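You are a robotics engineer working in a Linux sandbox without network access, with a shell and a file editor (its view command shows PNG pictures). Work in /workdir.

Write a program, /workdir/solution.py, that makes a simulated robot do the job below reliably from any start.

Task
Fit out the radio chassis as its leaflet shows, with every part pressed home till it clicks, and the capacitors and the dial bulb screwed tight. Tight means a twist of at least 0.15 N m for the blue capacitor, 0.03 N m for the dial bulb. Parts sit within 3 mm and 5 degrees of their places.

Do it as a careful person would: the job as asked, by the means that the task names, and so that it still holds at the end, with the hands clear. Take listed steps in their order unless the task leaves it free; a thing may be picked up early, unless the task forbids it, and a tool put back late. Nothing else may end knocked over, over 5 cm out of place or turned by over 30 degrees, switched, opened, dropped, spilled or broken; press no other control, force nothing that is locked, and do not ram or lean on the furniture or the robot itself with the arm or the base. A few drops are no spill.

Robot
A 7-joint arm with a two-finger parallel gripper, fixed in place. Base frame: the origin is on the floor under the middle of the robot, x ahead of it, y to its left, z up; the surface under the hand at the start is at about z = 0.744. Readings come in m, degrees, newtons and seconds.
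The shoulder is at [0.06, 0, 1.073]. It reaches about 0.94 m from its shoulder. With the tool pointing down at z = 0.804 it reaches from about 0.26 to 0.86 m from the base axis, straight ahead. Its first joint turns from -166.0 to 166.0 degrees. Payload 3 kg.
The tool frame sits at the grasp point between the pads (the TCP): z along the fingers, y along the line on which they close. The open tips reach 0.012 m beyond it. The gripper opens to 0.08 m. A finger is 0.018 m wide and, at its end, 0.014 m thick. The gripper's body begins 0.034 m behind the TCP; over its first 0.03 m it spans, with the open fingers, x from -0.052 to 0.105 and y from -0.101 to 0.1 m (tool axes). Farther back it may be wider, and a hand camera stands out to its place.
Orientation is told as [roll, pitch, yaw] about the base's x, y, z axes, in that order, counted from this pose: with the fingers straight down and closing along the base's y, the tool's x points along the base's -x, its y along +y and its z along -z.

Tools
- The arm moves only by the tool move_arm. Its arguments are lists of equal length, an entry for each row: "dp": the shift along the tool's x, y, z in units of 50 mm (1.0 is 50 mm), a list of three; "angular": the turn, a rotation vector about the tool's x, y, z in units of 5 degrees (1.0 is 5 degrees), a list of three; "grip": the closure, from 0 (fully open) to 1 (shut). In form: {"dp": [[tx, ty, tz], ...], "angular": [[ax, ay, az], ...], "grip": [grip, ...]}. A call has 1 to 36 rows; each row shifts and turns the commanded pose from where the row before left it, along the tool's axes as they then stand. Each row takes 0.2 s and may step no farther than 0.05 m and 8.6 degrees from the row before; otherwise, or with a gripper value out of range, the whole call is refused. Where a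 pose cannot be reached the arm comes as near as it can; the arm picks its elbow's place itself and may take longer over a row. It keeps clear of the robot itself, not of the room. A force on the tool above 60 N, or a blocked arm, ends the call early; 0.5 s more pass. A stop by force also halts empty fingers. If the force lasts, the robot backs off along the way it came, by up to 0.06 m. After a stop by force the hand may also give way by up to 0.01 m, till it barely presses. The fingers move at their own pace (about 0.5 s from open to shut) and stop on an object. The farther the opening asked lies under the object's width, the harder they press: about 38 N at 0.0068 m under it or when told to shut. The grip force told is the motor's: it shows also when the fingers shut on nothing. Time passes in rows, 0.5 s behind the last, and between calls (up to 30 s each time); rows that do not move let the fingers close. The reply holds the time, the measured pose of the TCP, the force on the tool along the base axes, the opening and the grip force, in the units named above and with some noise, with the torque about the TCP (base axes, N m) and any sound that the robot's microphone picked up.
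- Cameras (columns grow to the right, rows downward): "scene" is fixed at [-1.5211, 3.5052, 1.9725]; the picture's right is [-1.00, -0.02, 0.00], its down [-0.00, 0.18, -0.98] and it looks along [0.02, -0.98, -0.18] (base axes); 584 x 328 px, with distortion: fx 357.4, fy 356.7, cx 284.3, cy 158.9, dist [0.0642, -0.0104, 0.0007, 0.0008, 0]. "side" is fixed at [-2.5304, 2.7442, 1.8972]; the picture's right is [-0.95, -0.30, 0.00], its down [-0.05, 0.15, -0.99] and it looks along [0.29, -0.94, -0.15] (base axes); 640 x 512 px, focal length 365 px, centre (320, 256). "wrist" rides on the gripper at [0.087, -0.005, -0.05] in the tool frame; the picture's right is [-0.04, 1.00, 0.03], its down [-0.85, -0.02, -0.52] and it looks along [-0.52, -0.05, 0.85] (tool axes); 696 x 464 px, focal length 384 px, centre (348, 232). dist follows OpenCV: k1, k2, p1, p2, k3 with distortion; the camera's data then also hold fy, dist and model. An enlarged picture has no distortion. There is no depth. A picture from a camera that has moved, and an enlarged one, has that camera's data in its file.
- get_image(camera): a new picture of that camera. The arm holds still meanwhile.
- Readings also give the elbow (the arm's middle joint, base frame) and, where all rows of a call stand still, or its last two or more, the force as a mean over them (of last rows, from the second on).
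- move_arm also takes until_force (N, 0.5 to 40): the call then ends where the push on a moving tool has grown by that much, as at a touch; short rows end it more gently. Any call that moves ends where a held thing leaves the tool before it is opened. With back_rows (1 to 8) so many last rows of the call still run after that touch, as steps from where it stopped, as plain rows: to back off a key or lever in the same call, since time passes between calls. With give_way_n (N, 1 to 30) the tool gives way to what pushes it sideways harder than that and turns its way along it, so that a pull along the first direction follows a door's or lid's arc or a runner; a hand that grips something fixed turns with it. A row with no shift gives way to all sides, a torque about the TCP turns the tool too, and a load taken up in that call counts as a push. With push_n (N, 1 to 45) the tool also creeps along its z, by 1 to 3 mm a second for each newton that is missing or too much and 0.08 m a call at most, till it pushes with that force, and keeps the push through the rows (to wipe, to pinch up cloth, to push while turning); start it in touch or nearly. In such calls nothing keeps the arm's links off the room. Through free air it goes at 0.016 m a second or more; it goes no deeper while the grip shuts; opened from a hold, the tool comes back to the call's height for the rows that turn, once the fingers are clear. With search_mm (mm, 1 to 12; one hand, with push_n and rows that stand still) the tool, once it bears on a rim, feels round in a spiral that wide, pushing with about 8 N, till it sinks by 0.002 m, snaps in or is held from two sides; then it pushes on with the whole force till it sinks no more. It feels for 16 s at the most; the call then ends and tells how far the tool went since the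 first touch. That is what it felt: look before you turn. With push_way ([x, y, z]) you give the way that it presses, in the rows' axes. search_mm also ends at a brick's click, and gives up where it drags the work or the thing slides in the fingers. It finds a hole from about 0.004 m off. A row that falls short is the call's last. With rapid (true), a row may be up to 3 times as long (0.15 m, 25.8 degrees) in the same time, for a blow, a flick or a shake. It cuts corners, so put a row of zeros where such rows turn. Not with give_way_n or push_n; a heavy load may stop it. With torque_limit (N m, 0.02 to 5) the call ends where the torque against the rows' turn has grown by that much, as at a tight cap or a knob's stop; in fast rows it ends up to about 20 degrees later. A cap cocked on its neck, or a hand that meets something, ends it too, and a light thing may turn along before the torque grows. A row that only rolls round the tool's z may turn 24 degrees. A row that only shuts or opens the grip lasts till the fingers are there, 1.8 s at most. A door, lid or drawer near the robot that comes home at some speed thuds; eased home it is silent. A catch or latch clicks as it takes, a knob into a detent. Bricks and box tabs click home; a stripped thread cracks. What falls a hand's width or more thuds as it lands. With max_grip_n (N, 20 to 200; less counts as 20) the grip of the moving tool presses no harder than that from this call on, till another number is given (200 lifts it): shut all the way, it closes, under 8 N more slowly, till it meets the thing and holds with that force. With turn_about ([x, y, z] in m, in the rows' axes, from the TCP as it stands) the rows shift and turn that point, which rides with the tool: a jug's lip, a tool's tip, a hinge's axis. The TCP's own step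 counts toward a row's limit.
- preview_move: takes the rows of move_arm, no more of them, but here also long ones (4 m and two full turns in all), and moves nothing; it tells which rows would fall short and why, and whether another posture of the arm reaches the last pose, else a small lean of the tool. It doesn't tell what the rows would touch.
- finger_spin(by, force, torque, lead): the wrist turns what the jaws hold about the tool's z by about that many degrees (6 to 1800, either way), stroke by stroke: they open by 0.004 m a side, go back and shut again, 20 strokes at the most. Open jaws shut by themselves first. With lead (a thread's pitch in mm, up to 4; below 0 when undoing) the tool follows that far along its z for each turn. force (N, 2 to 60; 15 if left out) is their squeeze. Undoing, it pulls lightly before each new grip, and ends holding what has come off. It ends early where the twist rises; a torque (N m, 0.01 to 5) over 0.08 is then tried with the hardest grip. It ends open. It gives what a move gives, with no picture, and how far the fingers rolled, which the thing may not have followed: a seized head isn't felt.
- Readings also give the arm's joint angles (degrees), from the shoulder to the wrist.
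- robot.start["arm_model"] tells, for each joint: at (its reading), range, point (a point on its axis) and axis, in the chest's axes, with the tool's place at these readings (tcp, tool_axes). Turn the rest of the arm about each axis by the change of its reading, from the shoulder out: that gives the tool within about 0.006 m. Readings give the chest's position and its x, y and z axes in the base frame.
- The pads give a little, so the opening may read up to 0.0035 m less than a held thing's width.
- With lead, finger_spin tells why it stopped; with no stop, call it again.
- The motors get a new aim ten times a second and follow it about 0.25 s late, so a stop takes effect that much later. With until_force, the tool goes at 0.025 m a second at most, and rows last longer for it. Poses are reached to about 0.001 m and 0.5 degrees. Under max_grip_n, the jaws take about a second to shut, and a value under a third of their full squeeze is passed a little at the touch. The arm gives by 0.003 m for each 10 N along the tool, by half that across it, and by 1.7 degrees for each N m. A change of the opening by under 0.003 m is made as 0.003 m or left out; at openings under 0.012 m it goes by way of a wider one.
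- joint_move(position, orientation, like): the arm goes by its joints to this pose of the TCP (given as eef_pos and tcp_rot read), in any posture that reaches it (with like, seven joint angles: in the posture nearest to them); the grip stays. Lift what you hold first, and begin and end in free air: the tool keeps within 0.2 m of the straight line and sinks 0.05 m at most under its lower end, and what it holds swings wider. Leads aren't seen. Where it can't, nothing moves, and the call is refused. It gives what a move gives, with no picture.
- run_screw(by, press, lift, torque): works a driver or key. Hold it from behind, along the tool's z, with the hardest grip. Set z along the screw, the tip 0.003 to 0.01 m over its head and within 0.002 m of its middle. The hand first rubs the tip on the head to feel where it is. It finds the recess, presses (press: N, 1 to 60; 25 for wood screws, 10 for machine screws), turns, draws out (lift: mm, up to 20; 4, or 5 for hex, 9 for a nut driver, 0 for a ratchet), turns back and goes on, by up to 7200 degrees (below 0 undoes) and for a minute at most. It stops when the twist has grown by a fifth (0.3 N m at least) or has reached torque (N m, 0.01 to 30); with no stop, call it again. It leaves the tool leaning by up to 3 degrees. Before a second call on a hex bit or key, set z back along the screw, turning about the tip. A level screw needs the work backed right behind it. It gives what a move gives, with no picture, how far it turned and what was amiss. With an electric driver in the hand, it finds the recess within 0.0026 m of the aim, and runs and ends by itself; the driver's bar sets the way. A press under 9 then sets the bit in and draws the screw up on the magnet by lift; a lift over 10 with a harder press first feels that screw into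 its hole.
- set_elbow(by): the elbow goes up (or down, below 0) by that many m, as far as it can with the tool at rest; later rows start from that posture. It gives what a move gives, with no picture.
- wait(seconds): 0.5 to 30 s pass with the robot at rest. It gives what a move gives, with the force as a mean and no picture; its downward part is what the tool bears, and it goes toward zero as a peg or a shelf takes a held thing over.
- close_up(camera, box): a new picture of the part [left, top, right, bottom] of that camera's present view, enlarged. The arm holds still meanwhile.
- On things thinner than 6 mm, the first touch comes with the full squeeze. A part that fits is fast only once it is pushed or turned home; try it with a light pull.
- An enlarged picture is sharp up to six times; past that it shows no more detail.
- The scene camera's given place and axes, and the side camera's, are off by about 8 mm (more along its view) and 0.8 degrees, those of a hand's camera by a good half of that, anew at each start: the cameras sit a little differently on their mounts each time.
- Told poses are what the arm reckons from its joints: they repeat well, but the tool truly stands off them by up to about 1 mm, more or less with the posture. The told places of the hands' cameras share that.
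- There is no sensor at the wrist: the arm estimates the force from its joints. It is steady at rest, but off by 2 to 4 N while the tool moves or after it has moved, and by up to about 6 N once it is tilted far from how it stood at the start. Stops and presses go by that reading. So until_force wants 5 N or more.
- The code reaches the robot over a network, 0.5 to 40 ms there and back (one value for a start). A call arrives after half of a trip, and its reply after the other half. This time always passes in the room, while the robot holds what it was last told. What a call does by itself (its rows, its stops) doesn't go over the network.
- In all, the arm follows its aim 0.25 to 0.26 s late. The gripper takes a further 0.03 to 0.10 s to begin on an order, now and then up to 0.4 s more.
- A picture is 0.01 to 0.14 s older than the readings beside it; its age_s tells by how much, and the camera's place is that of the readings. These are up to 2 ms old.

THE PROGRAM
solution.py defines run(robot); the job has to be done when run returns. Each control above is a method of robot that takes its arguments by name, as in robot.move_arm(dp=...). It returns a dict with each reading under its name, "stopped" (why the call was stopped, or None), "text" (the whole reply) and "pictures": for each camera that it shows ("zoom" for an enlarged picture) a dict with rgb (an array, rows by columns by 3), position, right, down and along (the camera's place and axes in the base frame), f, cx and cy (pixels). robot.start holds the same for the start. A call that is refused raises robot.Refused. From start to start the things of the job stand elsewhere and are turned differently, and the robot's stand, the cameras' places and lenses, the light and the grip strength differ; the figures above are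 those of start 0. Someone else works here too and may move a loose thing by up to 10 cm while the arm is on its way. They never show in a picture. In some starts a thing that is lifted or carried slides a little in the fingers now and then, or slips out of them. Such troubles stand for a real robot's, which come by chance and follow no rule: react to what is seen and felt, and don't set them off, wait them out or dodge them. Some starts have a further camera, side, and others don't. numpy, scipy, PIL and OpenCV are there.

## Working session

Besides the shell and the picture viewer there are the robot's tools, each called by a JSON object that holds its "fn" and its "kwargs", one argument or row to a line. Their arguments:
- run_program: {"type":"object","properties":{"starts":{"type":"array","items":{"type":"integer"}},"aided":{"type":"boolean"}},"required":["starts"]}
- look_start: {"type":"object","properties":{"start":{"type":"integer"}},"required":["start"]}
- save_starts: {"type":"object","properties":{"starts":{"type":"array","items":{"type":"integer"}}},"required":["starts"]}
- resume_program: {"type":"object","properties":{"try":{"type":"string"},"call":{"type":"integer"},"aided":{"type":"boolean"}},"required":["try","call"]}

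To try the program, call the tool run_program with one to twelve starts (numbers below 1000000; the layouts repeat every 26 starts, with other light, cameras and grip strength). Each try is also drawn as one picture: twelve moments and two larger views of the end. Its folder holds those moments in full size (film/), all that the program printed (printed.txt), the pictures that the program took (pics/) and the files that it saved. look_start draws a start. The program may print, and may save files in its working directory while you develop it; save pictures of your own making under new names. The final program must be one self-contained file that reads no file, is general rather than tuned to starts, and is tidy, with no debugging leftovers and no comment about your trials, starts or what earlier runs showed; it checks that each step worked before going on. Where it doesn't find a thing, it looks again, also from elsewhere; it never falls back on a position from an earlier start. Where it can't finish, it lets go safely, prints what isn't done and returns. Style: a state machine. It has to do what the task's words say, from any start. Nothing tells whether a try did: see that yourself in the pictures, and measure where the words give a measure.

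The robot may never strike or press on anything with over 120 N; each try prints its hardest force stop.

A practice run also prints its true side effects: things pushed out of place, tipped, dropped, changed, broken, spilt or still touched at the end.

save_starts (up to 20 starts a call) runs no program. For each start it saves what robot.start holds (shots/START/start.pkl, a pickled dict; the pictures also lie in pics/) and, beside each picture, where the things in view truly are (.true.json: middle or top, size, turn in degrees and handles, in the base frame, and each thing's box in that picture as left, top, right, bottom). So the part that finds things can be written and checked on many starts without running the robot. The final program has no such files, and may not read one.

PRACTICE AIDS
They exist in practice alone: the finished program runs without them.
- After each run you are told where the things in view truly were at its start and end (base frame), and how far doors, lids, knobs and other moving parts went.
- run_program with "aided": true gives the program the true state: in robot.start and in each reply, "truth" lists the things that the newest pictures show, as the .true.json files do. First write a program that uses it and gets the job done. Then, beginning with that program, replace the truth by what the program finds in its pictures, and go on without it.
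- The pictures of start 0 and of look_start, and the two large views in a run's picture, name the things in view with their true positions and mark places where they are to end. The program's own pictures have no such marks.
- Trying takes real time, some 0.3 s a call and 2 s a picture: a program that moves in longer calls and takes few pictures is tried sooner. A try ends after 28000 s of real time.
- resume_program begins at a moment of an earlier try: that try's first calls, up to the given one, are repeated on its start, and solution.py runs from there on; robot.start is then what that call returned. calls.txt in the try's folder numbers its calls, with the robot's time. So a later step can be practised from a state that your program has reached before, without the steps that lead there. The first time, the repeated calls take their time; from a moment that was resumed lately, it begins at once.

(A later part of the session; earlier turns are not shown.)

{"fn": "run_program", "kwargs": {
  "starts": [74,76,174,211,213,215,220,221]
}}

```text
start 74: the program ran to its end; ended at 1917 s after 1200 calls; force stops 0; side effects: none; picture: runs/045_start74/film.png
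truly, at the start (base frame, m): radio chassis middle [0.606, 0.123, 0.78], turned -77.0 degrees; red valve middle [0.41, 0.407, 0.746], turned -117.0 degrees; grey valve middle [0.433, 0.239, 0.746], turned 71.0 degrees; gold valve middle [0.756, 0.321, 0.746], turned 13.0 degrees; small glass valve middle [0.444, 0.471, 0.74], turned -3.0 degrees; small glass valve middle [0.547, 0.511, 0.74], turned 169.0 degrees; screening can middle [0.782, 0.035, 0.746], turned -2.0 degrees; screening can middle [0.418, 0.116, 0.746], turned 119.0 degrees; copper coil middle [0.457, 0.332, 0.749], turned 151.0 degrees; copper coil middle [0.742, 0.487, 0.745], turned 19.0 degrees; blue capacitor middle [0.488, -0.054, 0.744], turned 165.0 degrees; blue capacitor middle [0.881, -0.127, 0.744], turned -94.0 degrees; white fuse middle [0.741, -0.08, 0.758], turned 104.0 degrees; black aerial rod middle [0.791, -0.068, 0.758], turned 104.0 degrees; valve holder middle [0.605, 0.399, 0.738], turned -81.0 degrees; letter e block middle [0.426, 0.53, 0.742], turned -45.0 degrees
truly, at the end (base frame, m): radio chassis middle [0.605, 0.123, 0.78], turned -78.0 degrees; red valve middle [0.663, 0.146, 0.818], turned -84.0 degrees; grey valve middle [0.675, 0.093, 0.818], turned 150.0 degrees; gold valve middle [0.607, 0.118, 0.818], turned -156.0 degrees; small glass valve middle [0.519, 0.229, 0.805], turned -69.0 degrees; small glass valve middle [0.546, 0.109, 0.805], turned -47.0 degrees; small glass valve middle [0.572, -0.01, 0.805], turned 116.0 degrees; screening can middle [0.519, 0.229, 0.806], turned -114.0 degrees; screening can middle [0.546, 0.109, 0.806], turned -158.0 degrees; screening can middle [0.572, -0.01, 0.806], turned 142.0 degrees; copper coil middle [0.532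, 0.169, 0.807], turned -103.0 degrees; copper coil middle [0.559, 0.05, 0.807], turned -144.0 degrees; blue capacitor middle [0.619, 0.059, 0.811], turned -51.0 degrees; blue capacitor middle [0.632, 0.001, 0.811], turned -135.0 degrees; dial bulb middle [0.594, 0.174, 0.793], turned -165.0 degrees; white fuse middle [0.581, 0.233, 0.791], turned 102.0 degrees
press: the part does not click
press: the part does not click
All parts are fitted.

start 76: the program ran to its end; ended at 1742 s after 1066 calls; force stops 0; side effects: none; picture: runs/045_start76/film.png
truly, at the start (base frame, m): radio chassis middle [0.392, -0.449, 0.794], turned -143.0 degrees; grey valve middle [0.457, -0.193, 0.761], turned 40.0 degrees; gold valve middle [0.688, -0.358, 0.794], turned -133.0 degrees; screening can middle [0.143, -0.442, 0.761], turned 49.0 degrees; screening can middle [0.307, -0.323, 0.761], turned -107.0 degrees; screening can middle [0.359, -0.762, 0.761], turned -150.0 degrees; blue capacitor middle [0.39, -0.63, 0.759], turned -180.0 degrees; blue capacitor middle [0.222, -0.522, 0.759], turned 122.0 degrees; dial bulb middle [0.255, -0.788, 0.752], turned -77.0 degrees; white fuse middle [0.219, -0.674, 0.773], turned -148.0 degrees; black aerial rod middle [0.247, -0.716, 0.773], turned 34.0 degrees; parts holder middle [0.189, -0.631, 0.761], turned -146.0 degrees
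truly, at the end (base frame, m): radio chassis middle [0.391, -0.449, 0.794], turned -143.0 degrees; copper coil middle [0.828, -0.559, 0.761], turned -15.0 degrees; radio leaflet middle [0.625, -0.663, 0.872], turned -148.0 degrees; valve holder middle [0.629, -0.337, 0.754], turned -136.0 degrees; red locking wedge middle [0.763, -0.278, 0.764], turned -131.0 degrees; star block middle [0.846, -0.277, 0.758], turned -105.0 degrees; letter s block middle [0.825, -0.2, 0.757], turned -127.0 degrees
glass valve: it is not seen between the fingers
set_down: stopped in row 7: the held thing left the tool; the commanded pose is now the measured one
insert: stopped in row 3: the held thing left the tool; the commanded pose is now the measured one
coil: the fingers have not shut on it
choose: the hand does not get at the coil
choose: the hand does not get at the coil
choose: the hand does not get at the coil
choose: the hand does not get at the coil
choose: the hand does not get at the coil
choose: the hand does not get at the coil
Not fitted: coil, screening can, screening can, screening can

start 174: the program ran to its end; ended at 1875 s after 1179 calls; force stops 0; side effects: none; picture: runs/045_start174/film.png
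truly, at the start (base frame, m): radio chassis middle [0.479, -0.117, 0.78], turned 161.0 degrees; red valve middle [0.473, 0.069, 0.746], turned 156.0 degrees; grey valve middle [0.794, 0.167, 0.746], turned -19.0 degrees; gold valve middle [0.521, 0.154, 0.746], turned -177.0 degrees; small glass valve middle [0.605, 0.186, 0.74], turned 125.0 degrees; small glass valve middle [0.783, -0.071, 0.74], turned 18.0 degrees; small glass valve middle [0.798, -0.202, 0.74], turned 102.0 degrees; screening can middle [0.736, -0.156, 0.746], turned 2.0 degrees; copper coil middle [0.714, -0.228, 0.746], turned 4.0 degrees; copper coil middle [0.729, -0.084, 0.746], turned -108.0 degrees; blue capacitor middle [0.736, -0.309, 0.744], turned -107.0 degrees; dial bulb middle [0.683, -0.308, 0.737], turned 57.0 degrees; letter e block middle [0.55, 0.258, 0.741], turned -111.0 degrees; valve holder middle [0.67, 0.092, 0.738], turned -93.0 degrees; letter b block middle [0.652, 0.234, 0.741], turned -101.0 degrees; letter l block middle [0.519, 0.364, 0.742], turned -114.0 degrees
truly, at the end (base frame, m): radio chassis middle [0.478, -0.118, 0.78], turned 161.0 degrees; red valve middle [0.469, -0.181, 0.819], turned -101.0 degrees; grey valve middle [0.416, -0.163, 0.819], turned -77.0 degrees; gold valve middle [0.474, -0.116, 0.819], turned -65.0 degrees; small glass valve middle [0.498, -0.059, 0.806], turned -85.0 degrees; small glass valve middle [0.616, -0.099, 0.806], turned -105.0 degrees; small glass valve middle [0.38, -0.019, 0.806], turned -54.0 degrees; screening can middle [0.616, -0.099, 0.807], turned -76.0 degrees; screening can middle [0.498, -0.059, 0.807], turned -60.0 degrees; screening can middle [0.38, -0.019, 0.807], turned 41.0 degrees; copper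 coil middle [0.439, -0.039, 0.808], turned -104.0 degrees; copper coil middle [0.557, -0.079, 0.808], turned -92.0 degrees; blue capacitor middle [0.416, -0.097, 0.812], turned -89.0 degrees; blue capacitor middle [0.358, -0.077, 0.812], turned -146.0 degrees; dial bulb middle [0.529, -0.135, 0.794], turned -147.0 degrees; white fuse middle [0.587, -0.154, 0.79], turned 161.0 degrees
press: the part does not click
press: the part does not click
All parts are fitted.

start 211: the program ran to its end; ended at 1293 s after 873 calls; force stops 0; side effects: capacitor on the floor; picture: runs/045_start211/film.png
truly, at the start (base frame, m): radio chassis middle [0.504, 0.471, 0.781], turned -52.0 degrees; red valve middle [0.154, 0.64, 0.747], turned -112.0 degrees; grey valve middle [0.198, 0.568, 0.747], turned 131.0 degrees; gold valve middle [0.344, 0.396, 0.747], turned -81.0 degrees; small glass valve middle [0.406, 0.332, 0.741], turned 162.0 degrees; small glass valve middle [0.343, 0.801, 0.741], turned -177.0 degrees; small glass valve middle [0.396, 0.691, 0.768], turned 63.0 degrees; screening can middle [0.542, 0.132, 0.747], turned -74.0 degrees; screening can middle [0.7, 0.452, 0.747], turned -162.0 degrees; copper coil middle [0.279, 0.654, 0.77], turned -111.0 degrees; copper coil middle [0.219, 0.718, 0.746], turned 40.0 degrees; blue capacitor middle [0.746, 0.193, 0.744], turned 146.0 degrees; blue capacitor middle [0.493, 0.211, 0.744], turned 130.0 degrees; dial bulb middle [0.849, 0.274, 0.737], turned -87.0 degrees; white fuse middle [0.727, 0.344, 0.759], turned 139.0 degrees; black aerial rod middle [0.761, 0.384, 0.759], turned 139.0 degrees
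truly, at the end (base frame, m): radio chassis middle [0.504, 0.47, 0.781], turned -52.0 degrees; grey valve middle [0.198, 0.568, 0.747], turned 131.0 degrees; screening can middle [0.699, 0.137, 0.747], turned -61.0 degrees; screening can middle [0.542, 0.132, 0.747], turned -74.0 degrees; copper coil middle [0.279, 0.654, 0.77], turned -111.0 degrees; copper coil middle [0.219, 0.718, 0.746], turned 40.0 degrees; parts holder middle [0.693, 0.304, 0.746], turned -41.0 degrees
set_down: stopped in row 12: the held thing left the tool; the commanded pose is now the measured one
Not fitted: capacitor, gold valve, grey valve, red valve, glass valve, glass valve, glass valve, coil, coil, screening can, screening can, screening can

start 213: the program ran to its end; ended at 1834 s after 1159 calls; force stops 0; side effects: none; picture: runs/045_start213/film.png
truly, at the start (base frame, m): radio chassis middle [0.415, 0.207, 0.787], turned 6.0 degrees; red valve middle [0.533, 0.4, 0.787], turned -73.0 degrees; grey valve middle [0.367, 0.499, 0.752], turned -130.0 degrees; gold valve middle [0.541, 0.531, 0.753], turned 4.0 degrees; small glass valve middle [0.412, 0.527, 0.746], turned -87.0 degrees; small glass valve middle [0.65, 0.584, 0.746], turned -27.0 degrees; small glass valve middle [0.721, 0.34, 0.746], turned -92.0 degrees; screening can middle [0.391, -0.01, 0.752], turned 53.0 degrees; screening can middle [0.68, 0.106, 0.752], turned 95.0 degrees; screening can middle [0.401, 0.069, 0.752], turned -170.0 degrees; copper coil middle [0.432, 0.365, 0.752], turned -150.0 degrees; copper coil middle [0.65, 0.18, 0.752], turned 9.0 degrees; blue capacitor middle [0.879, -0.058, 0.75], turned -3.0 degrees; blue capacitor middle [0.602, 0.065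, 0.75], turned -39.0 degrees; dial bulb middle [0.659, -0.147, 0.743], turned -41.0 degrees; white fuse middle [0.668, -0.052, 0.765], turned 104.0 degrees
truly, at the end (base frame, m): radio chassis middle [0.414, 0.206, 0.787], turned 6.0 degrees; red valve middle [0.396, 0.267, 0.826], turned -114.0 degrees; grey valve middle [0.452, 0.273, 0.827], turned -97.0 degrees; gold valve middle [0.419, 0.206, 0.826], turned -29.0 degrees; small glass valve middle [0.295, 0.129, 0.813], turned -68.0 degrees; small glass valve middle [0.421, 0.143, 0.813], turned -65.0 degrees; small glass valve middle [0.546, 0.156, 0.813], turned -76.0 degrees; screening can middle [0.295, 0.13, 0.814], turned -38.0 degrees; screening can middle [0.421, 0.143, 0.814], turned 167.0 degrees; screening can middle [0.546, 0.156, 0.814], turned -72.0 degrees; copper coil middle [0.358, 0.136, 0.815], turned -134.0 degrees; copper coil middle [0.483, 0.15, 0.815], turned -40.0 degrees; blue capacitor middle [0.541, 0.219, 0.819], turned 176.0 degrees; blue capacitor middle [0.481, 0.213, 0.819], turned 101.0 degrees; dial bulb middle [0.36, 0.2, 0.8], turned 37.0 degrees; white fuse middle [0.298, 0.193, 0.797], turned -174.0 degrees
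press: the part does not click
press: the part does not click
All parts are fitted.

start 215: the program ran to its end; ended at 2012 s after 1274 calls; force stops 0; side effects: none; picture: runs/045_start215/film.png
truly, at the start (base frame, m): radio chassis middle [0.644, -0.126, 0.795], turned 80.0 degrees; red valve middle [0.506, 0.17, 0.762], turned 172.0 degrees; gold valve middle [0.826, 0.038, 0.762], turned -128.0 degrees; small glass valve middle [0.528, 0.038, 0.756], turned 45.0 degrees; screening can middle [0.462, -0.286, 0.762], turned 57.0 degrees; screening can middle [0.438, -0.41, 0.762], turned 162.0 degrees; screening can middle [0.737, -0.493, 0.762], turned -149.0 degrees; copper coil middle [0.502, -0.101, 0.761], turned 167.0 degrees; blue capacitor middle [0.382, -0.278, 0.76], turned 154.0 degrees; blue capacitor middle [0.783, -0.274, 0.76], turned -151.0 degrees; dial bulb middle [0.463, -0.215, 0.753], turned 122.0 degrees; white fuse middle [0.672, -0.377, 0.774], turned 90.0 degrees; black aerial rod middle [0.722, -0.377, 0.774], turned 90.0 degrees; parts holder middle [0.62, -0.377, 0.761], turned -90.0 degrees
truly, at the end (base frame, m): radio chassis middle [0.643, -0.125, 0.795], turned 80.0 degrees; red valve middle [0.582, -0.126, 0.833], turned -133.0 degrees; gold valve middle [0.591, -0.073, 0.833], turned -134.0 degrees; grey valve middle [0.644, -0.121, 0.833], turned -109.0 degrees; small glass valve middle [0.702, -0.135, 0.82], turned -177.0 degrees; small glass valve middle [0.682, -0.254, 0.821], turned 138.0 degrees; small glass valve middle [0.723, -0.017, 0.82], turned -51.0 degrees; screening can middle [0.682, -0.254, 0.821], turned -126.0 degrees; screening can middle [0.703, -0.136, 0.821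], turned -167.0 degrees; screening can middle [0.723, -0.017, 0.821], turned -72.0 degrees; copper coil middle [0.692, -0.195, 0.822], turned 153.0 degrees; copper coil middle [0.713, -0.076, 0.822], turned 154.0 degrees; blue capacitor middle [0.654, -0.062, 0.826], turned -39.0 degrees; blue capacitor middle [0.664, -0.005, 0.826], turned -90.0 degrees; dial bulb middle [0.634, -0.177, 0.808], turned -45.0 degrees; white fuse middle [0.624, -0.235, 0.805], turned 80.0 degrees
set_down: stopped in row 22: the held thing left the tool; the commanded pose is now the measured one
press: the part does not click
press: the part does not click
All parts are fitted.

start 220: the program ran to its end; ended at 1969 s after 1211 calls; force stops 0; side effects: none; picture: runs/045_start220/film.png
truly, at the start (base frame, m): radio chassis middle [0.521, -0.32, 0.782], turned -120.0 degrees; red valve middle [0.501, -0.091, 0.748], turned -161.0 degrees; grey valve middle [0.715, -0.233, 0.748], turned -142.0 degrees; gold valve middle [0.844, -0.085, 0.748], turned -106.0 degrees; small glass valve middle [0.611, 0.074, 0.742], turned 118.0 degrees; small glass valve middle [0.528, 0.016, 0.742], turned -123.0 degrees; screening can middle [0.432, -0.195, 0.748], turned 32.0 degrees; copper coil middle [0.675, 0.02, 0.748], turned -48.0 degrees; copper coil middle [0.836, -0.163, 0.748], turned 43.0 degrees; letter l block middle [0.641, 0.165, 0.744], turned -113.0 degrees; letter e block middle [0.69, 0.082, 0.745], turned -97.0 degrees; valve holder middle [0.672, -0.104, 0.74], turned -121.0 degrees; letter s block middle [0.734, 0.146, 0.744], turned -97.0 degrees; letter b block middle [0.761, 0.024, 0.744], turned -131.0 degrees; red locking wedge middle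 [0.811, -0.02, 0.749], turned -143.0 degrees; star block middle [0.841, 0.071, 0.744], turned -95.0 degrees
truly, at the end (base frame, m): radio chassis middle [0.521, -0.32, 0.782], turned -120.0 degrees; red valve middle [0.58, -0.341, 0.821], turned 58.0 degrees; grey valve middle [0.552, -0.39, 0.821], turned -15.0 degrees; gold valve middle [0.518, -0.324, 0.821], turned -126.0 degrees; small glass valve middle [0.467, -0.289, 0.808], turned -143.0 degrees; small glass valve middle [0.529, -0.181, 0.808], turned -165.0 degrees; small glass valve middle [0.403, -0.397, 0.808], turned -168.0 degrees; screening can middle [0.529, -0.181, 0.809], turned -165.0 degrees; screening can middle [0.467, -0.289, 0.809], turned -111.0 degrees; screening can middle [0.404, -0.397, 0.809], turned -144.0 degrees; copper coil middle [0.498, -0.235, 0.81], turned -118.0 degrees; copper coil middle [0.435, -0.343, 0.81], turned -135.0 degrees; blue capacitor middle [0.487, -0.378, 0.814], turned 93.0 degrees; blue capacitor middle [0.457, -0.43, 0.814], turned 57.0 degrees; dial bulb middle [0.547, -0.274, 0.796], turned -159.0 degrees; white fuse middle [0.578, -0.221, 0.793], turned 60.0 degrees
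press: the part does not click
press: the part does not click
All parts are fitted.

start 221: the program ran to its end; ended at 1738 s after 1116 calls; force stops 0; side effects: none; picture: runs/045_start221/film.png
truly, at the start (base frame, m): radio chassis middle [0.578, 0.039, 0.793], turned -2.0 degrees; red valve middle [0.461, 0.26, 0.76], turned -100.0 degrees; grey valve middle [0.558, 0.318, 0.76], turned -100.0 degrees; gold valve middle [0.48, 0.347, 0.76], turned 142.0 degrees; small glass valve middle [0.535, 0.205, 0.78], turned 159.0 degrees; small glass valve middle [0.441, 0.197, 0.754], turned -132.0 degrees; small glass valve middle [0.767, 0.169, 0.754], turned 29.0 degrees; screening can middle [0.701, -0.127, 0.76], turned -167.0 degrees; screening can middle [0.842, -0.107, 0.76], turned 141.0 degrees; copper coil middle [0.776, 0.395, 0.76], turned -44.0 degrees; copper coil middle [0.83, 0.322, 0.76], turned -51.0 degrees; white fuse middle [0.76, -0.218, 0.772], turned 112.0 degrees; black aerial rod middle [0.806, -0.199, 0.772], turned 112.0 degrees; valve holder middle [0.628, 0.253, 0.752], turned -78.0 degrees; letter e block middle [0.475, 0.407, 0.757], turned -96.0 degrees; letter b block middle [0.616, 0.403, 0.756], turned -59.0 degrees
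truly, at the end (base frame, m): radio chassis middle [0.578, 0.039, 0.793], turned -2.0 degrees; red valve middle [0.569, 0.099, 0.83], turned 43.0 degrees; grey valve middle [0.623, 0.097, 0.83], turned -40.0 degrees; gold valve middle [0.582, 0.038, 0.83], turned -75.0 degrees; small glass valve middle [0.456, -0.016, 0.818], turned -143.0 degrees; small glass valve middle [0.695, -0.026, 0.818], turned -42.0 degrees; small glass valve middle [0.575, -0.021, 0.818], turned -67.0 degrees; screening can middle [0.456, -0.016, 0.819], turned -73.0 degrees; screening can middle [0.575, -0.021, 0.819], turned 4.0 degrees; screening can middle [0.695, -0.026, 0.819], turned -54.0 degrees; copper coil middle [0.516, -0.019, 0.819], turned 22.0 degrees; copper coil middle [0.635, -0.024, 0.819], turned -69.0 degrees; blue capacitor middle [0.641, 0.036, 0.823], turned -8.0 degrees; blue capacitor middle [0.699, 0.034, 0.823], turned -172.0 degrees; dial bulb middle [0.527, 0.041, 0.805], turned -45.0 degrees; white fuse middle [0.468, 0.043, 0.802], turned -2.0 degrees
capacitor: it is not seen between the fingers
press: the part does not click
press: the part does not click
All parts are fitted.
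```

```bash
cd /workdir; export OMP_NUM_THREADS=1; cat dev/slips.py; python3 dev/slips.py | tail -50 | cut -c1-220
```

```text
import re,glob,numpy as np
for f in sorted(glob.glob('/workdir/runs/0[2-9]*/log.txt')):
    if '022' in f: continue
    s=open(f).read(); tz=None
    for m in re.finditer(r'SETBACK stopped in row \d+: the held thing left.*?\[(.*?)\]',s):
        h=re.findall(r'\n\[.*?\] (\w+) (.*)',s[:m.start()])[-1]; g0=re.findall(r'grasp (.*?) use.*xyz \[(.*?)\]',s[:m.start()])[-1]
        p=np.array(m.group(1).split(),float); G=re.findall(r'grasp '+g0[0]+r' use.*xyz \[(.*?)\]',s[m.end():])
        G=[np.array(g.split(),float) for g in G]
        old=[np.array(g.split(),float) for g in re.findall(r'grasp '+g0[0]+r' use.*xyz \[(.*?)\]',s[:m.start()])]
        print(f.split('/')[3],h[0],g0[0],'h %.0f'%(1000*(p[2]-G[0][2])) if G else '', ['%.0f'%(1000*np.linalg.norm((g-p)[:2])) for g in G[:1]])
029_start0 SET_DOWN gold valve h 56 ['27']
029_start1 INSERT capacitor h 137 ['334']
029_start1 INSERT capacitor h 138 ['56']
029_start9 INSERT capacitor h 108 ['105']
032_start8 SET_DOWN capacitor h 58 ['72']
033_start2 SET_DOWN coil h 125 ['56']
033_start2 INSERT coil h 189 ['23']
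033_start2 PICK screening can h 41 ['40']
033_start5 PICK capacitor h 67 ['2']
034_start62 SET_DOWN coil h 95 ['139']
035_start67 PICK capacitor h 87 ['64']
038_start44 PICK gold valve h 28 ['49']
038_start83 PICK capacitor h 49 ['24']
038_start83 PICK coil h 48 ['305']
038_start91 INSERT capacitor h 192 ['413']
038_start91 SET_DOWN capacitor h 107 ['66']
038_start91 PICK capacitor h 64 ['0']
040_start117 PICK gold valve h 33 ['56']
040_start121 PICK capacitor h 88 ['42']
040_start121 PICK coil h 48 ['11']
040_start121 SET_DOWN coil h 100 ['33']
040_start121 PICK coil h 42 ['17']
040_start122 INSERT coil h 94 ['42']
041_start130 INSERT capacitor h 199 ['49']
041_start130 SET_DOWN coil h 87 ['153']
041_start130 PICK coil h 57 ['0']
041_start137 SET_DOWN capacitor h 54 ['11']
041_start137 SET_DOWN capacitor  []
042_start142 PICK grey valve h 41 ['25']
042_start142 PICK grey valve h 50 ['25']
042_start142 SET_DOWN coil  []
042_start163 SET_DOWN capacitor h 133 ['47']
042_start163 INSERT coil h 159 ['38']
043_start148 PRESS fuse  []
043_start20 SET_DOWN glass valve h 116 ['116']
043_start21 INSERT capacitor h 177 ['42']
043_start24 PRESS fuse  []
044_start48 SET_DOWN coil h 65 ['9']
044_start48 PICK capacitor  []
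045_start211 SET_DOWN capacitor  []
045_start215 SET_DOWN coil h 92 ['64']
045_start76 SET_DOWN coil h 89 ['97']
045_start76 INSERT coil h 104 ['1']
```

```bash
cd /workdir && grep -n -B8 -A14 "left the tool" runs/045_start76/log.txt | cut -c1-230 | head -70; echo ------; grep -n -B8 -A10 "left the tool" runs/045_start211/log.txt | cut -c1-230 | head -30
```

```text
376-      #876 move_arm {'until_force': 7} [ 493.9 -140.1  771.6] F [0.7, -0.1, 1.7] T [0.07, 0.07, 0.01] w 0.0592 | stopped in row 13: UF
377-[1464s #878 p171 cpu91] INSPECT coil
378-   saw coil s0.60 tilt 90 at [ 0.492 -0.141  0.761]
379-   grasp coil use1 c2.8 skew0 lean45 roll-0 at [10. -0. 14.] w30.0 open44 xyz [ 0.492 -0.141  0.761]
380-[1471s #884 p173 cpu93] PICK coil
381-   sight pick coil s0.72 tilt 90 at [ 0.492 -0.142  0.761] off [-0.3 -0.4 -0. ]
382-      #891 move_arm {} [ 499.7 -156.2  764.4] F [-0.2, 0.0, 4.4] T [-0.2, -0.2, 0.16] w 0.029 | mean force: [-0.24, -0.04, 4.4]
383-[1484s #892 p174 cpu93] SET_DOWN coil
384:      #894 move_arm {} [ 508.  -135.4  850. ] F [-1.3, -0.3, 4.2] T [-0.02, -0.32, 0.04] w 0.0 | stopped in row 7: the held thing left the tool; the commanded pose is now the measured one
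385:   !! SETBACK stopped in row 7: the held thing left the tool; the commanded pose is now the measured one [ 0.508 -0.135  0.85 ] [-52.  28.  25. 120.  21.  69. -22.]
386-[1487s #894 p174 cpu93] RECOVER coil
387-[1490s #896 p174 cpu93] SEARCH coil
388-[1503s #908 p178 cpu95] INSPECT coil
389-   saw coil s0.55 tilt 90 at [ 0.553 -0.049  0.761]
390-   grasp coil use1 c3.7 skew0 lean45 roll-0 at [ 5.  0. 19.] w30.0 open44 xyz [ 0.553 -0.049  0.761]
391-[1512s #914 p180 cpu97] PICK coil
392-   sight pick coil s0.59 tilt 90 at [ 0.552 -0.049  0.761] off [-0.2  0.  -0.1]
393-      #921 move_arm {} [567.4 -59.  771.8] F [1.5, 0.1, 4.8] T [-0.14, -0.35, 0.41] w 0.0283 | mean force: [1.47, 0.12, 4.9]
394-[1523s #922 p181 cpu98] SET_DOWN coil
395-   held coil s0.75 tilt 0 at [ 0.517 -0.122  0.836] | prior coil s0.55 tilt 0 at [ 0.518 -0.122  0.836] slid 0.4
396-      #929 move_arm {'until_force': 7} [ 516.  -132.   793.6] F [-3.2, -1.5, 3.0] T [0.1, -0.13, -0.16] w 0.0283 | stopped in row 13: UF
397-[1538s #931 p182 cpu98] INSPECT coil
398-   saw coil s0.53 tilt 0 at [ 0.518 -0.121  0.776]
399-   grasp coil use0 c0.4 skew-0 lean90 roll0 at [-0. -0. 23.] w30.1 open44 xyz [ 0.518 -0.121  0.776]
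400-[1548s #938 p184 cpu100] PICK coil
401-   sight pick coil s0.54 tilt 0 at [ 0.518 -0.121  0.776] off [-0.2  0.3  0. ]
402-      #945 move_arm {} [ 518.1 -121.6  798.4] F [-1.3, -1.3, 1.2] T [0.23, 0.02, -0.02] w 0.0299 | mean force: [-1.33, -1.39, 1.38]
403-[1559s #946 p185 cpu100] INSERT coil
404:      #947 move_arm {} [ 517.2 -121.1  880.3] F [0.4, -1.4, -0.2] T [0.2, 0.1, 0.07] w 0.0 | stopped in row 3: the held thing left the tool; the commanded pose is now the measured one
405:   !! SETBACK stopped in row 3: the held thing left the tool; the commanded pose is now the measured one [ 0.517 -0.121  0.88 ] [-38.   7.  23. 142.  -5.  31. -80.]
406-[1560s #947 p185 cpu100] RECOVER coil
407-[1563s #949 p185 cpu100] RETAKE coil
408-   chassis True moved [-0.3 -0.3 -0.3] 0.02 err []
409-   sight retake coil s0.02 tilt 0 at [ 0.403 -0.366  0.82 ] off [ 0.1  0.  -1.3]
410-   chassis True moved [-0. -0. -0.] 0.0 err []
411-   sight retake coil s0.02 tilt 0 at [ 0.403 -0.366  0.821] off [ 0.   0.1 -4.8]
412-[1575s #958 p188 cpu100] SEARCH coil
413-[1589s #970 p192 cpu103] INSPECT coil
414-   saw coil s0.53 tilt 0 at [ 0.518 -0.121  0.776]
415-   grasp coil use0 c0.4 skew0 lean90 roll0 at [ 0.  0. 23.] w30.1 open44 xyz [ 0.518 -0.121  0.776]
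416-[1598s #976 p194 cpu105] PICK coil
417-   sight pick coil s0.55 tilt 0 at [ 0.518 -0.121  0.776] off [-0.3  0.2  0. ]
418-      #983 move_arm {} [ 518.1 -120.5  799.2] F [-1.1, -0.4, 1.3] T [0.14, 0.11, -0.04] w 0.029 | mean force: [-1.19, -0.45, 1.32]
419-[1609s #984 p195 cpu105] INSERT coil
------
124-   sight check capacitor s0.73 tilt 0 at [0.545 0.419 0.813] off [-0.   0.2 -0.3]
125-[622s #328 p74 cpu37] INSPECT capacitor
126-   saw capacitor s0.58 tilt 90 at [0.494 0.211 0.744]
127-   grasp capacitor use1 c6.9 skew-0 lean45 roll-14 at [-1.  0. 18.] w26.8 open41 xyz [0.494 0.211 0.744]
128-[631s #334 p76 cpu38] PICK capacitor
129-   sight pick capacitor s0.56 tilt 90 at [0.493 0.211 0.745] off [-1.1 -0.3  0.3]
130-      #341 move_arm {} [484.8 217.4 757.6] F [-2.0, -1.0, 2.9] T [0.09, -0.08, 0.17] w 0.0252 | mean force: [-1.99, -0.99, 2.89]
131-[642s #342 p77 cpu38] SET_DOWN capacitor
132:      #344 move_arm {} [331.5 321.3 833.5] F [-2.6, -0.7, 1.1] T [0.19, -0.43, 0.23] w 0.0 | stopped in row 12: the held thing left the tool; the commanded pose is now the measured one
133:   !! SETBACK stopped in row 12: the held thing left the tool; the commanded pose is now the measured one [0.332 0.321 0.834] [  28.   24.   25.  126.  -18.   69. -104.]
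134-[646s #344 p77 cpu38] RECOVER capacitor
135-      #345 move_arm {} [331.4 321.3 833.4] F [-2.3, -0.8, 0.9] T [0.14, -0.43, 0.16] w 0.0 | mean force: [-2.32, -0.85, 0.88] / heard: thud, thud
136-[649s #346 p77 cpu38] SEARCH capacitor
137-   MISSING {'capacitor': 1}
138-[662s #358 p81 cpu39] SURVEY capacitor
139-   MISSING {'capacitor': 1}
140-   found [('screening can', 0.65), ('screening can', 0.64), ('screening can', 0.6), ('grey valve', 0.52), ('coil', 0.52), ('gold valve', 0.5), ('coil', 0.45), ('red valve', 0.37), ('glass valve', 0.41), ('glass valve', 0.37), 
141-[783s #467 p117 cpu56] SURVEY capacitor
142-   MISSING {'capacitor': 1}
143-   found [('screening can', 0.68), ('screening can', 0.61), ('screening can', 0.6), ('grey valve', 0.55), ('coil', 0.55), ('gold valve', 0.46), ('coil', 0.42), ('red valve', 0.39), ('glass valve', 0.38), ('glass valve', 0.37),
```

```bash
cd /workdir && cat src/50_arm.py
```

```text
# ---------------------------------------------------------------- the arm

FULL_OPENING = 0.08
TIP, HALF_FINGER = 0.0129, 0.009
FINGER_BOXES = [((-9, 9), (0, 14), (-5, 12.9)), ((-10.5, 10.5), (0, 26), (-34, -5))]
BODY_BOXES = [((-22, 22), (-101, 101), (-60, -34)), ((-32, 32), (-102, 102), (-100, -60)),
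              ((-52, -22), (-20, 20), (-82, -46)),  # the plug behind
              ((32, 98), (-20, 20), (-85, -51)), ((98, 110), (-20, 20), (-85, -68)),  # the camera
              ((-45, 70), (-70, 45), (-140, -104))]  # the flange
EASY_JOINTS = np.radians([(-120, 120), (-50, 92), (-1, 1), (42, 165), (-125, 125), (5, 165), (-200, 110)])
LEEWAY = np.array([7, 7, 7, 16, 7, 25, 7])  # degrees by which the joints may pass those ranges if need be
GIVE = 0.4 * MM  # for each newton of a push
MOST_PUSH = 45


@dataclass
class Pose:
    """Place and axes (as columns) of the tool, or a stack of them."""
    position: np.ndarray
    axes: np.ndarray

    def __getitem__(self, index):
        return Pose(self.position[index], self.axes[index])

    def __len__(self):
        return len(self.position)

    def shifted(self, by):
        position = self.position + by
        return Pose(position, np.broadcast_to(self.axes, position.shape + (3,)))

    def world(self, points):
        return points @ np.swapaxes(self.axes, -1, -2) + self.position[..., None, :]

    def to_world(self, part):
        return replace(part, centre=self.position + self.axes @ part.centre, axis=self.axes @ part.axis)

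    def to_tool(self, part):
        return replace(part, centre=(part.centre - self.position) @ self.axes, axis=part.axis @ self.axes)


def join(poses):
    return Pose(np.concatenate([p.position.reshape(-1, 3) for p in poses]),
                np.concatenate([p.axes.reshape(-1, 3, 3) for p in poses]))


def box_skins(boxes, step):
    """Points (m) on the sides and the far end of boxes given in mm."""
    skins = []
    for box in boxes:
        points = np.array(list(product(*(np.linspace(*r, int(np.ceil(np.ptp(r) / step)) + 1) for r in box))))
        x, y, z = points.T
        skins.append(points[np.isin(x, box[0]) | np.isin(y, box[1]) | (z == box[2][1])])
    return np.concatenate(skins) * MM


FINGER, BODY, ROUGH_BODY = box_skins(FINGER_BOXES, 7.5), box_skins(BODY_BOXES, 14), box_skins(BODY_BOXES, 34)


def fingers(opening):
    """Points on both fingers in the tool's axes, for one opening or for each of many."""
    one = FINGER + np.multiply.outer(opening, [[0, 0.5, 0]])
    return np.concatenate([one, one * [1, -1, 1]], -2)


class ArmModel:
    """The arm's kinematics, for many postures at once. Postures are planned with the elbow up."""
    BALL_RADII = np.array([0.06, 0.055, 0.055, 0.055, 0.052, 0.05, 0.05, 0.05])

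    def __init__(self, start):
        model, chest = start["arm_model"], np.array(start["chest position"])
        self.zero = np.radians(model["at"])
        self.pivots, self.axes = np.array(model["point"]) + chest, unit(np.array(model["axis"]))
        self.tool = Pose(np.array(model["tcp"]) + chest, np.array(model["tool_axes"]).T)
        self.crosses = np.cross(np.eye(3), self.axes[:, None])

    def forward(self, joints):
        """The tool's poses, and a point and a direction for each joint's axis."""
        rotation, shift, pivots, axes = np.tile(np.eye(3), (len(joints), 1, 1)), 0, [], []
        angles = (joints - self.zero).T[..., None, None]
        for angle, pivot, axis, cross in zip(angles, self.pivots, self.axes, self.crosses):
            pivots.append(rotation @ pivot + shift)
            axes.append(rotation @ axis)
            rotation = rotation @ (np.eye(3) + np.sin(angle) * cross + (1 - np.cos(angle)) * (cross @ cross))
            shift = pivots[-1] - rotation @ pivot
        tool = Pose(rotation @ self.tool.position + shift, rotation @ self.tool.axes)
        return tool, np.stack(pivots, 1), np.stack(axes, 1)

    def solve(self, poses, joints, rounds=14):
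        """Postures near the given ones for the poses, and whether they reach them."""
        free = np.arange(7) != 2
        for _ in range(rounds):
            tool, pivots, axes = self.forward(joints)
            miss = np.hstack([poses.position - tool.position, 0.15 * np.cross(tool.axes, poses.axes, axis=1).sum(2)])
            slopes = np.concatenate([np.cross(axes, tool.position[:, None] - pivots), 0.3 * axes], 2) * free[:, None]
            damped = np.swapaxes(slopes, 1, 2) @ slopes + 1e-4 * np.eye(6)
            step = (slopes @ np.linalg.solve(damped, miss[..., None]))[..., 0]
            joints = joints + step / np.maximum(1, np.abs(step).max(1, keepdims=True) / 0.5)
            joints[:, 3] = np.clip(joints[:, 3], 0.55, 3.2)
        return joints, np.linalg.norm(miss, axis=1) < MM

    def first_guess(self, poses):
        """A posture that has the poses' orientations and is bent toward them."""
        joints = np.tile([0.0, 0.5, 0.0, 1.7, 0.0, 0.0, 0.0], (len(poses), 1))
        joints[:, 0] = np.radians(azimuth(poses.position - 0.2 * poses.axes[..., 2] - SHOULDER))
        tool, _, axes = self.forward(joints)
        wrist = np.stack([np.cross(axes[:, 5], axes[:, 4]), axes[:, 5], axes[:, 4]], 2)
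        m = np.swapaxes(wrist, 1, 2) @ poses.axes @ np.swapaxes(tool.axes, 1, 2) @ wrist
        joints[:, 4] = np.arctan2(m[:, 1, 2], np.maximum(m[:, 0, 2], 0.3))
        joints[:, 5] = np.maximum(np.arccos(np.clip(m[:, 2, 2], -1, 1)), 0.5)
        joints[:, 6] = np.arctan2(m[:, 1, 0] - m[:, 0, 1], m[:, 0, 0] + m[:, 1, 1]) - joints[:, 4]
        return joints

    def postures(self, poses, leeway=0.0):
        """A posture for each pose and how strained it is; the strain is infinite where none is found."""
        joints, reached = self.solve(poses, self.first_guess(poses))
        middle, half = EASY_JOINTS.mean(1), np.ptp(EASY_JOINTS, axis=1) / 2
        off = (joints - middle + np.pi) % (2 * np.pi) - np.pi
        beyond = np.degrees(np.abs(off) - half)
        beyond[:, 6] += 4 * np.maximum(beyond[:, 3], 0)  # a tightly folded arm swings aside, which rolls the last joint
        beyond = np.maximum(beyond, 0)
        return middle + off, np.where(reached & (beyond <= leeway).all(1), ((off / half) ** 6 + beyond).sum(1), np.inf)

    def clearance(self, joints, scene):
        """How far the forearm and the wrist stay from the scene."""
        _, pivots, axes = self.forward(joints)
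        elbow, wrist, last, side = pivots[:, 3], pivots[:, 5], pivots[:, 6], axes[:, 5]
        knuckle = last + axes[:, 6] * ((wrist - last) * axes[:, 6]).sum(1, keepdims=True)
        balls = [(elbow + wrist) / 2, wrist - 0.1 * axes[:, 4] + 0.06 * side, wrist, wrist + 0.04 * side,
                 wrist + 0.082 * side, knuckle - 0.04 * axes[:, 6], knuckle, knuckle + 0.06 * axes[:, 6]]
        return (scene.clearance(np.stack(balls, 1), 0.12) - self.BALL_RADII).min(1)


def to_column(points):
    """How far points stay from the robot's own column."""
    return flat_distance(points, SHOULDER) - 0.14


class Setback(Exception):
    """A step has not worked; the program looks again and starts it anew."""


class Arm:
    """Moves the tool and keeps the newest readings."""

    def __init__(self, robot):
        self.robot, self.model = robot, ArmModel(robot.start)
        self.opening, self.clicked = FULL_OPENING, False
        self.note(robot.start)

    def note(self, reply):
        axes = Rotation.from_euler("xyz", reply["tcp_rot"], degrees=True).as_matrix() @ TOOL_DOWN
        self.pose = Pose(np.array(reply["eef_pos"], float), axes)
        self.joints = np.radians(reply["joint angles"])
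        self.width, self.force = reply["grip_width"], np.array(reply["ft_force"], float)
        self.stopped, self.rolled = reply.get("stopped") or "", reply.get("fingers rolled", 0)
        self.listen(reply)

    def listen(self, reply):
        """A part snaps as it comes home, and pops if it springs loose again."""
        for sound in re.findall("snap|click|pop", " ".join(re.findall("heard.*", reply.get("text", "")))):
            self.clicked = sound != "pop"

    @property
    def empty(self):
        return self.width < 4 * MM

    def call(self, control, **arguments):
        try:
            self.note(getattr(self.robot, control)(**arguments))
        except self.robot.Refused as refusal:
            raise Setback(f"{control} was refused: {refusal}") from refusal

    def rows(self, shifts, turns, **options):
        closure = float(np.clip(1 - self.opening / FULL_OPENING, 0, 1))
        self.call("move_arm", dp=(shifts / 0.05).tolist(), angular=(np.degrees(turns) / 5).tolist(),
                  grip=[closure] * len(shifts), **options)

    def rest(self, rows=1, **options):
        self.rows(np.zeros((rows, 3)), np.zeros((rows, 3)), **options)

    def set_opening(self, opening):
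        self.opening = min(opening, FULL_OPENING)
        self.rest(2)

    def follow(self, way, speed, **options):
        """Goes through the poses at about that speed (m/s), gently at both ends, unless something stops it."""
        way = join([self.pose, way])
        turns = Rotation.from_matrix(way.axes)
        legs = np.maximum(np.linalg.norm(np.diff(way.position, axis=0), axis=1) / (0.2 * speed),
                          (turns[:-1].inv() * turns[1:]).magnitude() / np.radians(min(8, 60 * speed)))
        run = np.append(0, np.cumsum(legs + 1e-6))
        ramp = 1 + int(speed / 0.08)
        count = int(np.ceil(run[-1])) + ramp - 1
        pace = np.minimum(np.minimum(np.arange(count), np.arange(count)[::-1]) + 1, ramp)
        at = np.append(0, np.cumsum(pace)) / pace.sum() * run[-1]
        places, turns = np.stack([np.interp(at, run, c) for c in way.position.T], 1), Slerp(run, turns)(at)
        shifts, twists = turns[:-1].inv().apply(np.diff(places, axis=0)), (turns[:-1].inv() * turns[1:]).as_rotvec()
        for first in range(0, count, 36):
            if first and (self.stopped or self.miss(Pose(places[first], turns[first].as_matrix())) > 8 * MM):
                break
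            self.rows(shifts[first:first + 36], twists[first:first + 36], **options)

    def miss(self, pose):
        """How far the tool is from the pose, counting a degree as a millimetre."""
        angle = Rotation.from_matrix(self.pose.axes.T @ pose.axes).magnitude()
        return max(np.linalg.norm(self.pose.position - pose.position), np.degrees(angle) * MM)

    def raise_elbow(self):
        joints, strain = self.model.postures(join([self.pose]), LEEWAY)
        planned, present = self.model.forward(np.vstack([joints, self.joints]))[1][:, 3, 2]
        if np.isfinite(strain[0]) and planned > present + 0.015:
            self.call("set_elbow", by=float(planned - present))

    def unwind(self):
        """If the shoulder has turned far aside, draws the tool up and in, where the elbow can be raised again."""
        bearing = azimuth(self.pose.position - SHOULDER)
        if abs(np.degrees(self.joints[0]) - bearing) > 70:
            for place in (np.append(self.pose.position[:2], SHOULDER[2]), SHOULDER + 0.38 * heading(bearing)):
                self.follow(Pose(place, self.pose.axes), 0.1)
            self.raise_elbow()

    def plan_way(self, goal, joints, scene, load):
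        """A way that rises, swings over by the joints and ends above the goal, keeping the load's points clear."""
        share = np.linspace(0, 1, 31)[:, None]
        postures = self.joints + share * (joints - self.joints)
        swing = self.model.forward(postures)[0]
        swing = swing.shifted((1 - share) * (self.pose.position - swing.position[0])
                              + share * (goal.position - swing.position[-1]))
        lowest = scene.height(swing.world(load)).min(1)
        between = np.interp(share[:, 0], (0, 1), lowest[[0, -1]])
        home = scene.table.frame.world([0, 450, 0])
        inward = unit((home - swing.position) * [1, 1, 0]) * np.minimum(1, 5 * np.minimum(share, 1 - share))
        best, best_lack = None, np.inf
        for level, pull in sorted(product((0.06, 0.09, 0.12, 0.15, 0.18, 0.24, 0.32), (0, 0.04, 0.1, 0.18)), key=sum):
            way = swing.shifted(np.outer(np.maximum(between, level) - lowest, UP) + pull * inward)
            points = way.world(load)
            bent, reached = self.model.solve(way, postures, 6)
            around = np.minimum(scene.to_walls(points), to_column(points)).min(1)
            gaps = [scene.to_solids(points, 0.03).min(1) - 0.02, around - min(0.025, *around[[0, -1]]) + MM,
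                    self.model.clearance(bent, scene) - 0.015, np.where(reached, 0, -0.008)]
            lack = -np.min(gaps)
            if lack < best_lack - MM:
                best, best_lack = way, lack
            if lack <= 0:
                break
        if best_lack > 0.012:
            raise Setback("no clear way leads there")
        return best

    def glide(self, way, speed):
        """A move through free air, which nothing should stop."""
        self.follow(way, speed)
        if self.stopped:
            raise Setback(self.stopped)

    def feel(self, way, speed, force=7):
        """A move that ends at a touch; tells whether it did."""
        self.follow(way, speed, until_force=force)
        if self.stopped and "force" not in self.stopped:
            raise Setback(self.stopped)
        return bool(self.stopped)

    def push_way(self):
        """Downward and a little aside, because the loaded arm yields outward and along the tool."""
        return unit(-UP + (0.25 * self.pose.axes[:, 2] - 0.14 * heading(azimuth(self.pose.position))) * [1, 1, 0])

    def push(self, force, **options):
        way = self.push_way() @ self.pose.axes
        self.rest(4, push_n=min(force, MOST_PUSH), push_way=way.tolist(), **options)
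        if force > MOST_PUSH and not (self.clicked or self.stopped):
            self.rows(np.outer([0.5, 0.5, 0, 0], way) * (force - MOST_PUSH) * GIVE, np.zeros((4, 3)))

    def relax(self):
        """Takes off what is left of a push."""
        if self.force[2] > 5:
            self.feel(self.pose.shifted(-GIVE * self.force[2] * self.push_way()), 0.02)

    def load(self, held):
        """Points on the hand and on what it holds, in the tool's axes."""
        hand = np.vstack([ROUGH_BODY, fingers(max(self.opening, self.width))])
        return np.vstack([hand, held.skin()[::7]]) if held else hand

    def come_down(self, goal, scene, held=None):
        """Goes straight to the goal, and feels its way wherever anything is near."""
        way = goal.shifted(np.linspace(1, 0, 25)[:, None] * (self.pose.position - goal.position))
        free = np.logical_and.accumulate(scene.clearance(way.world(self.load(held)), 0.02).min(1) > 0.015).sum()
        if free > 3:
            self.glide(way[free - 1], 0.1)
        if free < len(way) and self.feel(goal, 0.02) and self.miss(goal) > 1.2 * MM:
            raise Setback("the hand met something")
        self.confirm(goal)

    def confirm(self, pose):
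        if self.miss(pose) > 8 * MM:
            raise Setback("the arm fell short")

    def swing_over(self, goal, scene, held=None):
        """Brings the tool, with the part that it may hold, to a clear place straight above the goal."""
        joints, strain = self.model.postures(join([goal]), LEEWAY)
        if np.isinf(strain[0]):
            raise Setback("the place is out of reach")
        way, speed = self.plan_way(goal, joints[0], scene, self.load(held)), 0.13 if held else 0.2
        if self.miss(way[0]) > 5 * MM:
            self.glide(way[0], speed)
        if self.miss(way[-1]) > 2 * MM or self.miss(way[15]) > 2 * MM:
            self.glide(way, speed)
        self.raise_elbow()
        self.confirm(way[-1])


class Camera:
    """The camera on the hand."""

    def __init__(self, arm):
        self.arm, self.mount_error = arm, np.zeros(6)
        view = self.view(arm.robot.start["pictures"]["wrist"])
        self.mount = Pose((view.eye - arm.pose.position) @ arm.pose.axes,
                          Rotation.from_matrix(arm.pose.axes.T @ view.axes).as_matrix())

    def view(self, picture):
        return View(picture, self.arm.pose, self.arm.width, self.mount_error)

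    def shoot(self):
        self.arm.call("wait", seconds=0.5)
        reply = self.arm.robot.get_image(camera="wrist")
        self.arm.listen(reply)
        return self.view(reply["pictures"]["wrist"])

    def aimed(self, eyes, target, rolls, pitches):
        """Poses that show the target that many degrees above the middle, the picture's foot toward the roll."""
        along = unit(target - eyes)
        right = unit(np.cross(heading(rolls), along))
        axes = np.stack([right, np.cross(along, right), along], -1) @ turn("x", -pitches) @ self.mount.axes.T
        return Pose(eyes - axes @ self.mount.position, axes)

    def look(self, scene, target, offset, rolls=range(0, 360, 15), held=None):
        """A view of the target from as near that offset as the arm gets with ease; a list of one or none."""
        options = product((0, 0.02, 0.05, 0.09, 0.15, 0.24), (0, 0.05, 0.11), rolls, (3, 15))
        pull, lift, roll, pitch = np.array(list(options)).T
        inward = unit((scene.table.frame.world([0, 450, 0]) - target - offset) * [1, 1, 0])
        poses = self.aimed(target + offset + np.outer(pull, inward) + np.outer(lift, UP), target, roll, pitch)
        joints, strain = self.arm.model.postures(poses)
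        points = poses.world(self.arm.load(held))
        gap = np.minimum.reduce([scene.clearance(points), to_column(points), scene.height(points) - 0.07]).min(1)
        gap = np.minimum(gap, self.arm.model.clearance(joints, scene))
        cost = strain + 30 * (pull + lift) + 0.6 * np.linalg.norm(joints - self.arm.joints, axis=1) + 0.01 * pitch
        cost[gap < 0.03] = np.inf
        if np.isinf(cost.min()):
            return []
        pose = poses[np.argmin(cost)]
        self.arm.swing_over(pose, scene, held)
        if self.arm.miss(pose) > 0.01:
            self.arm.glide(pose, 0.15)
        return [self.shoot()]
```

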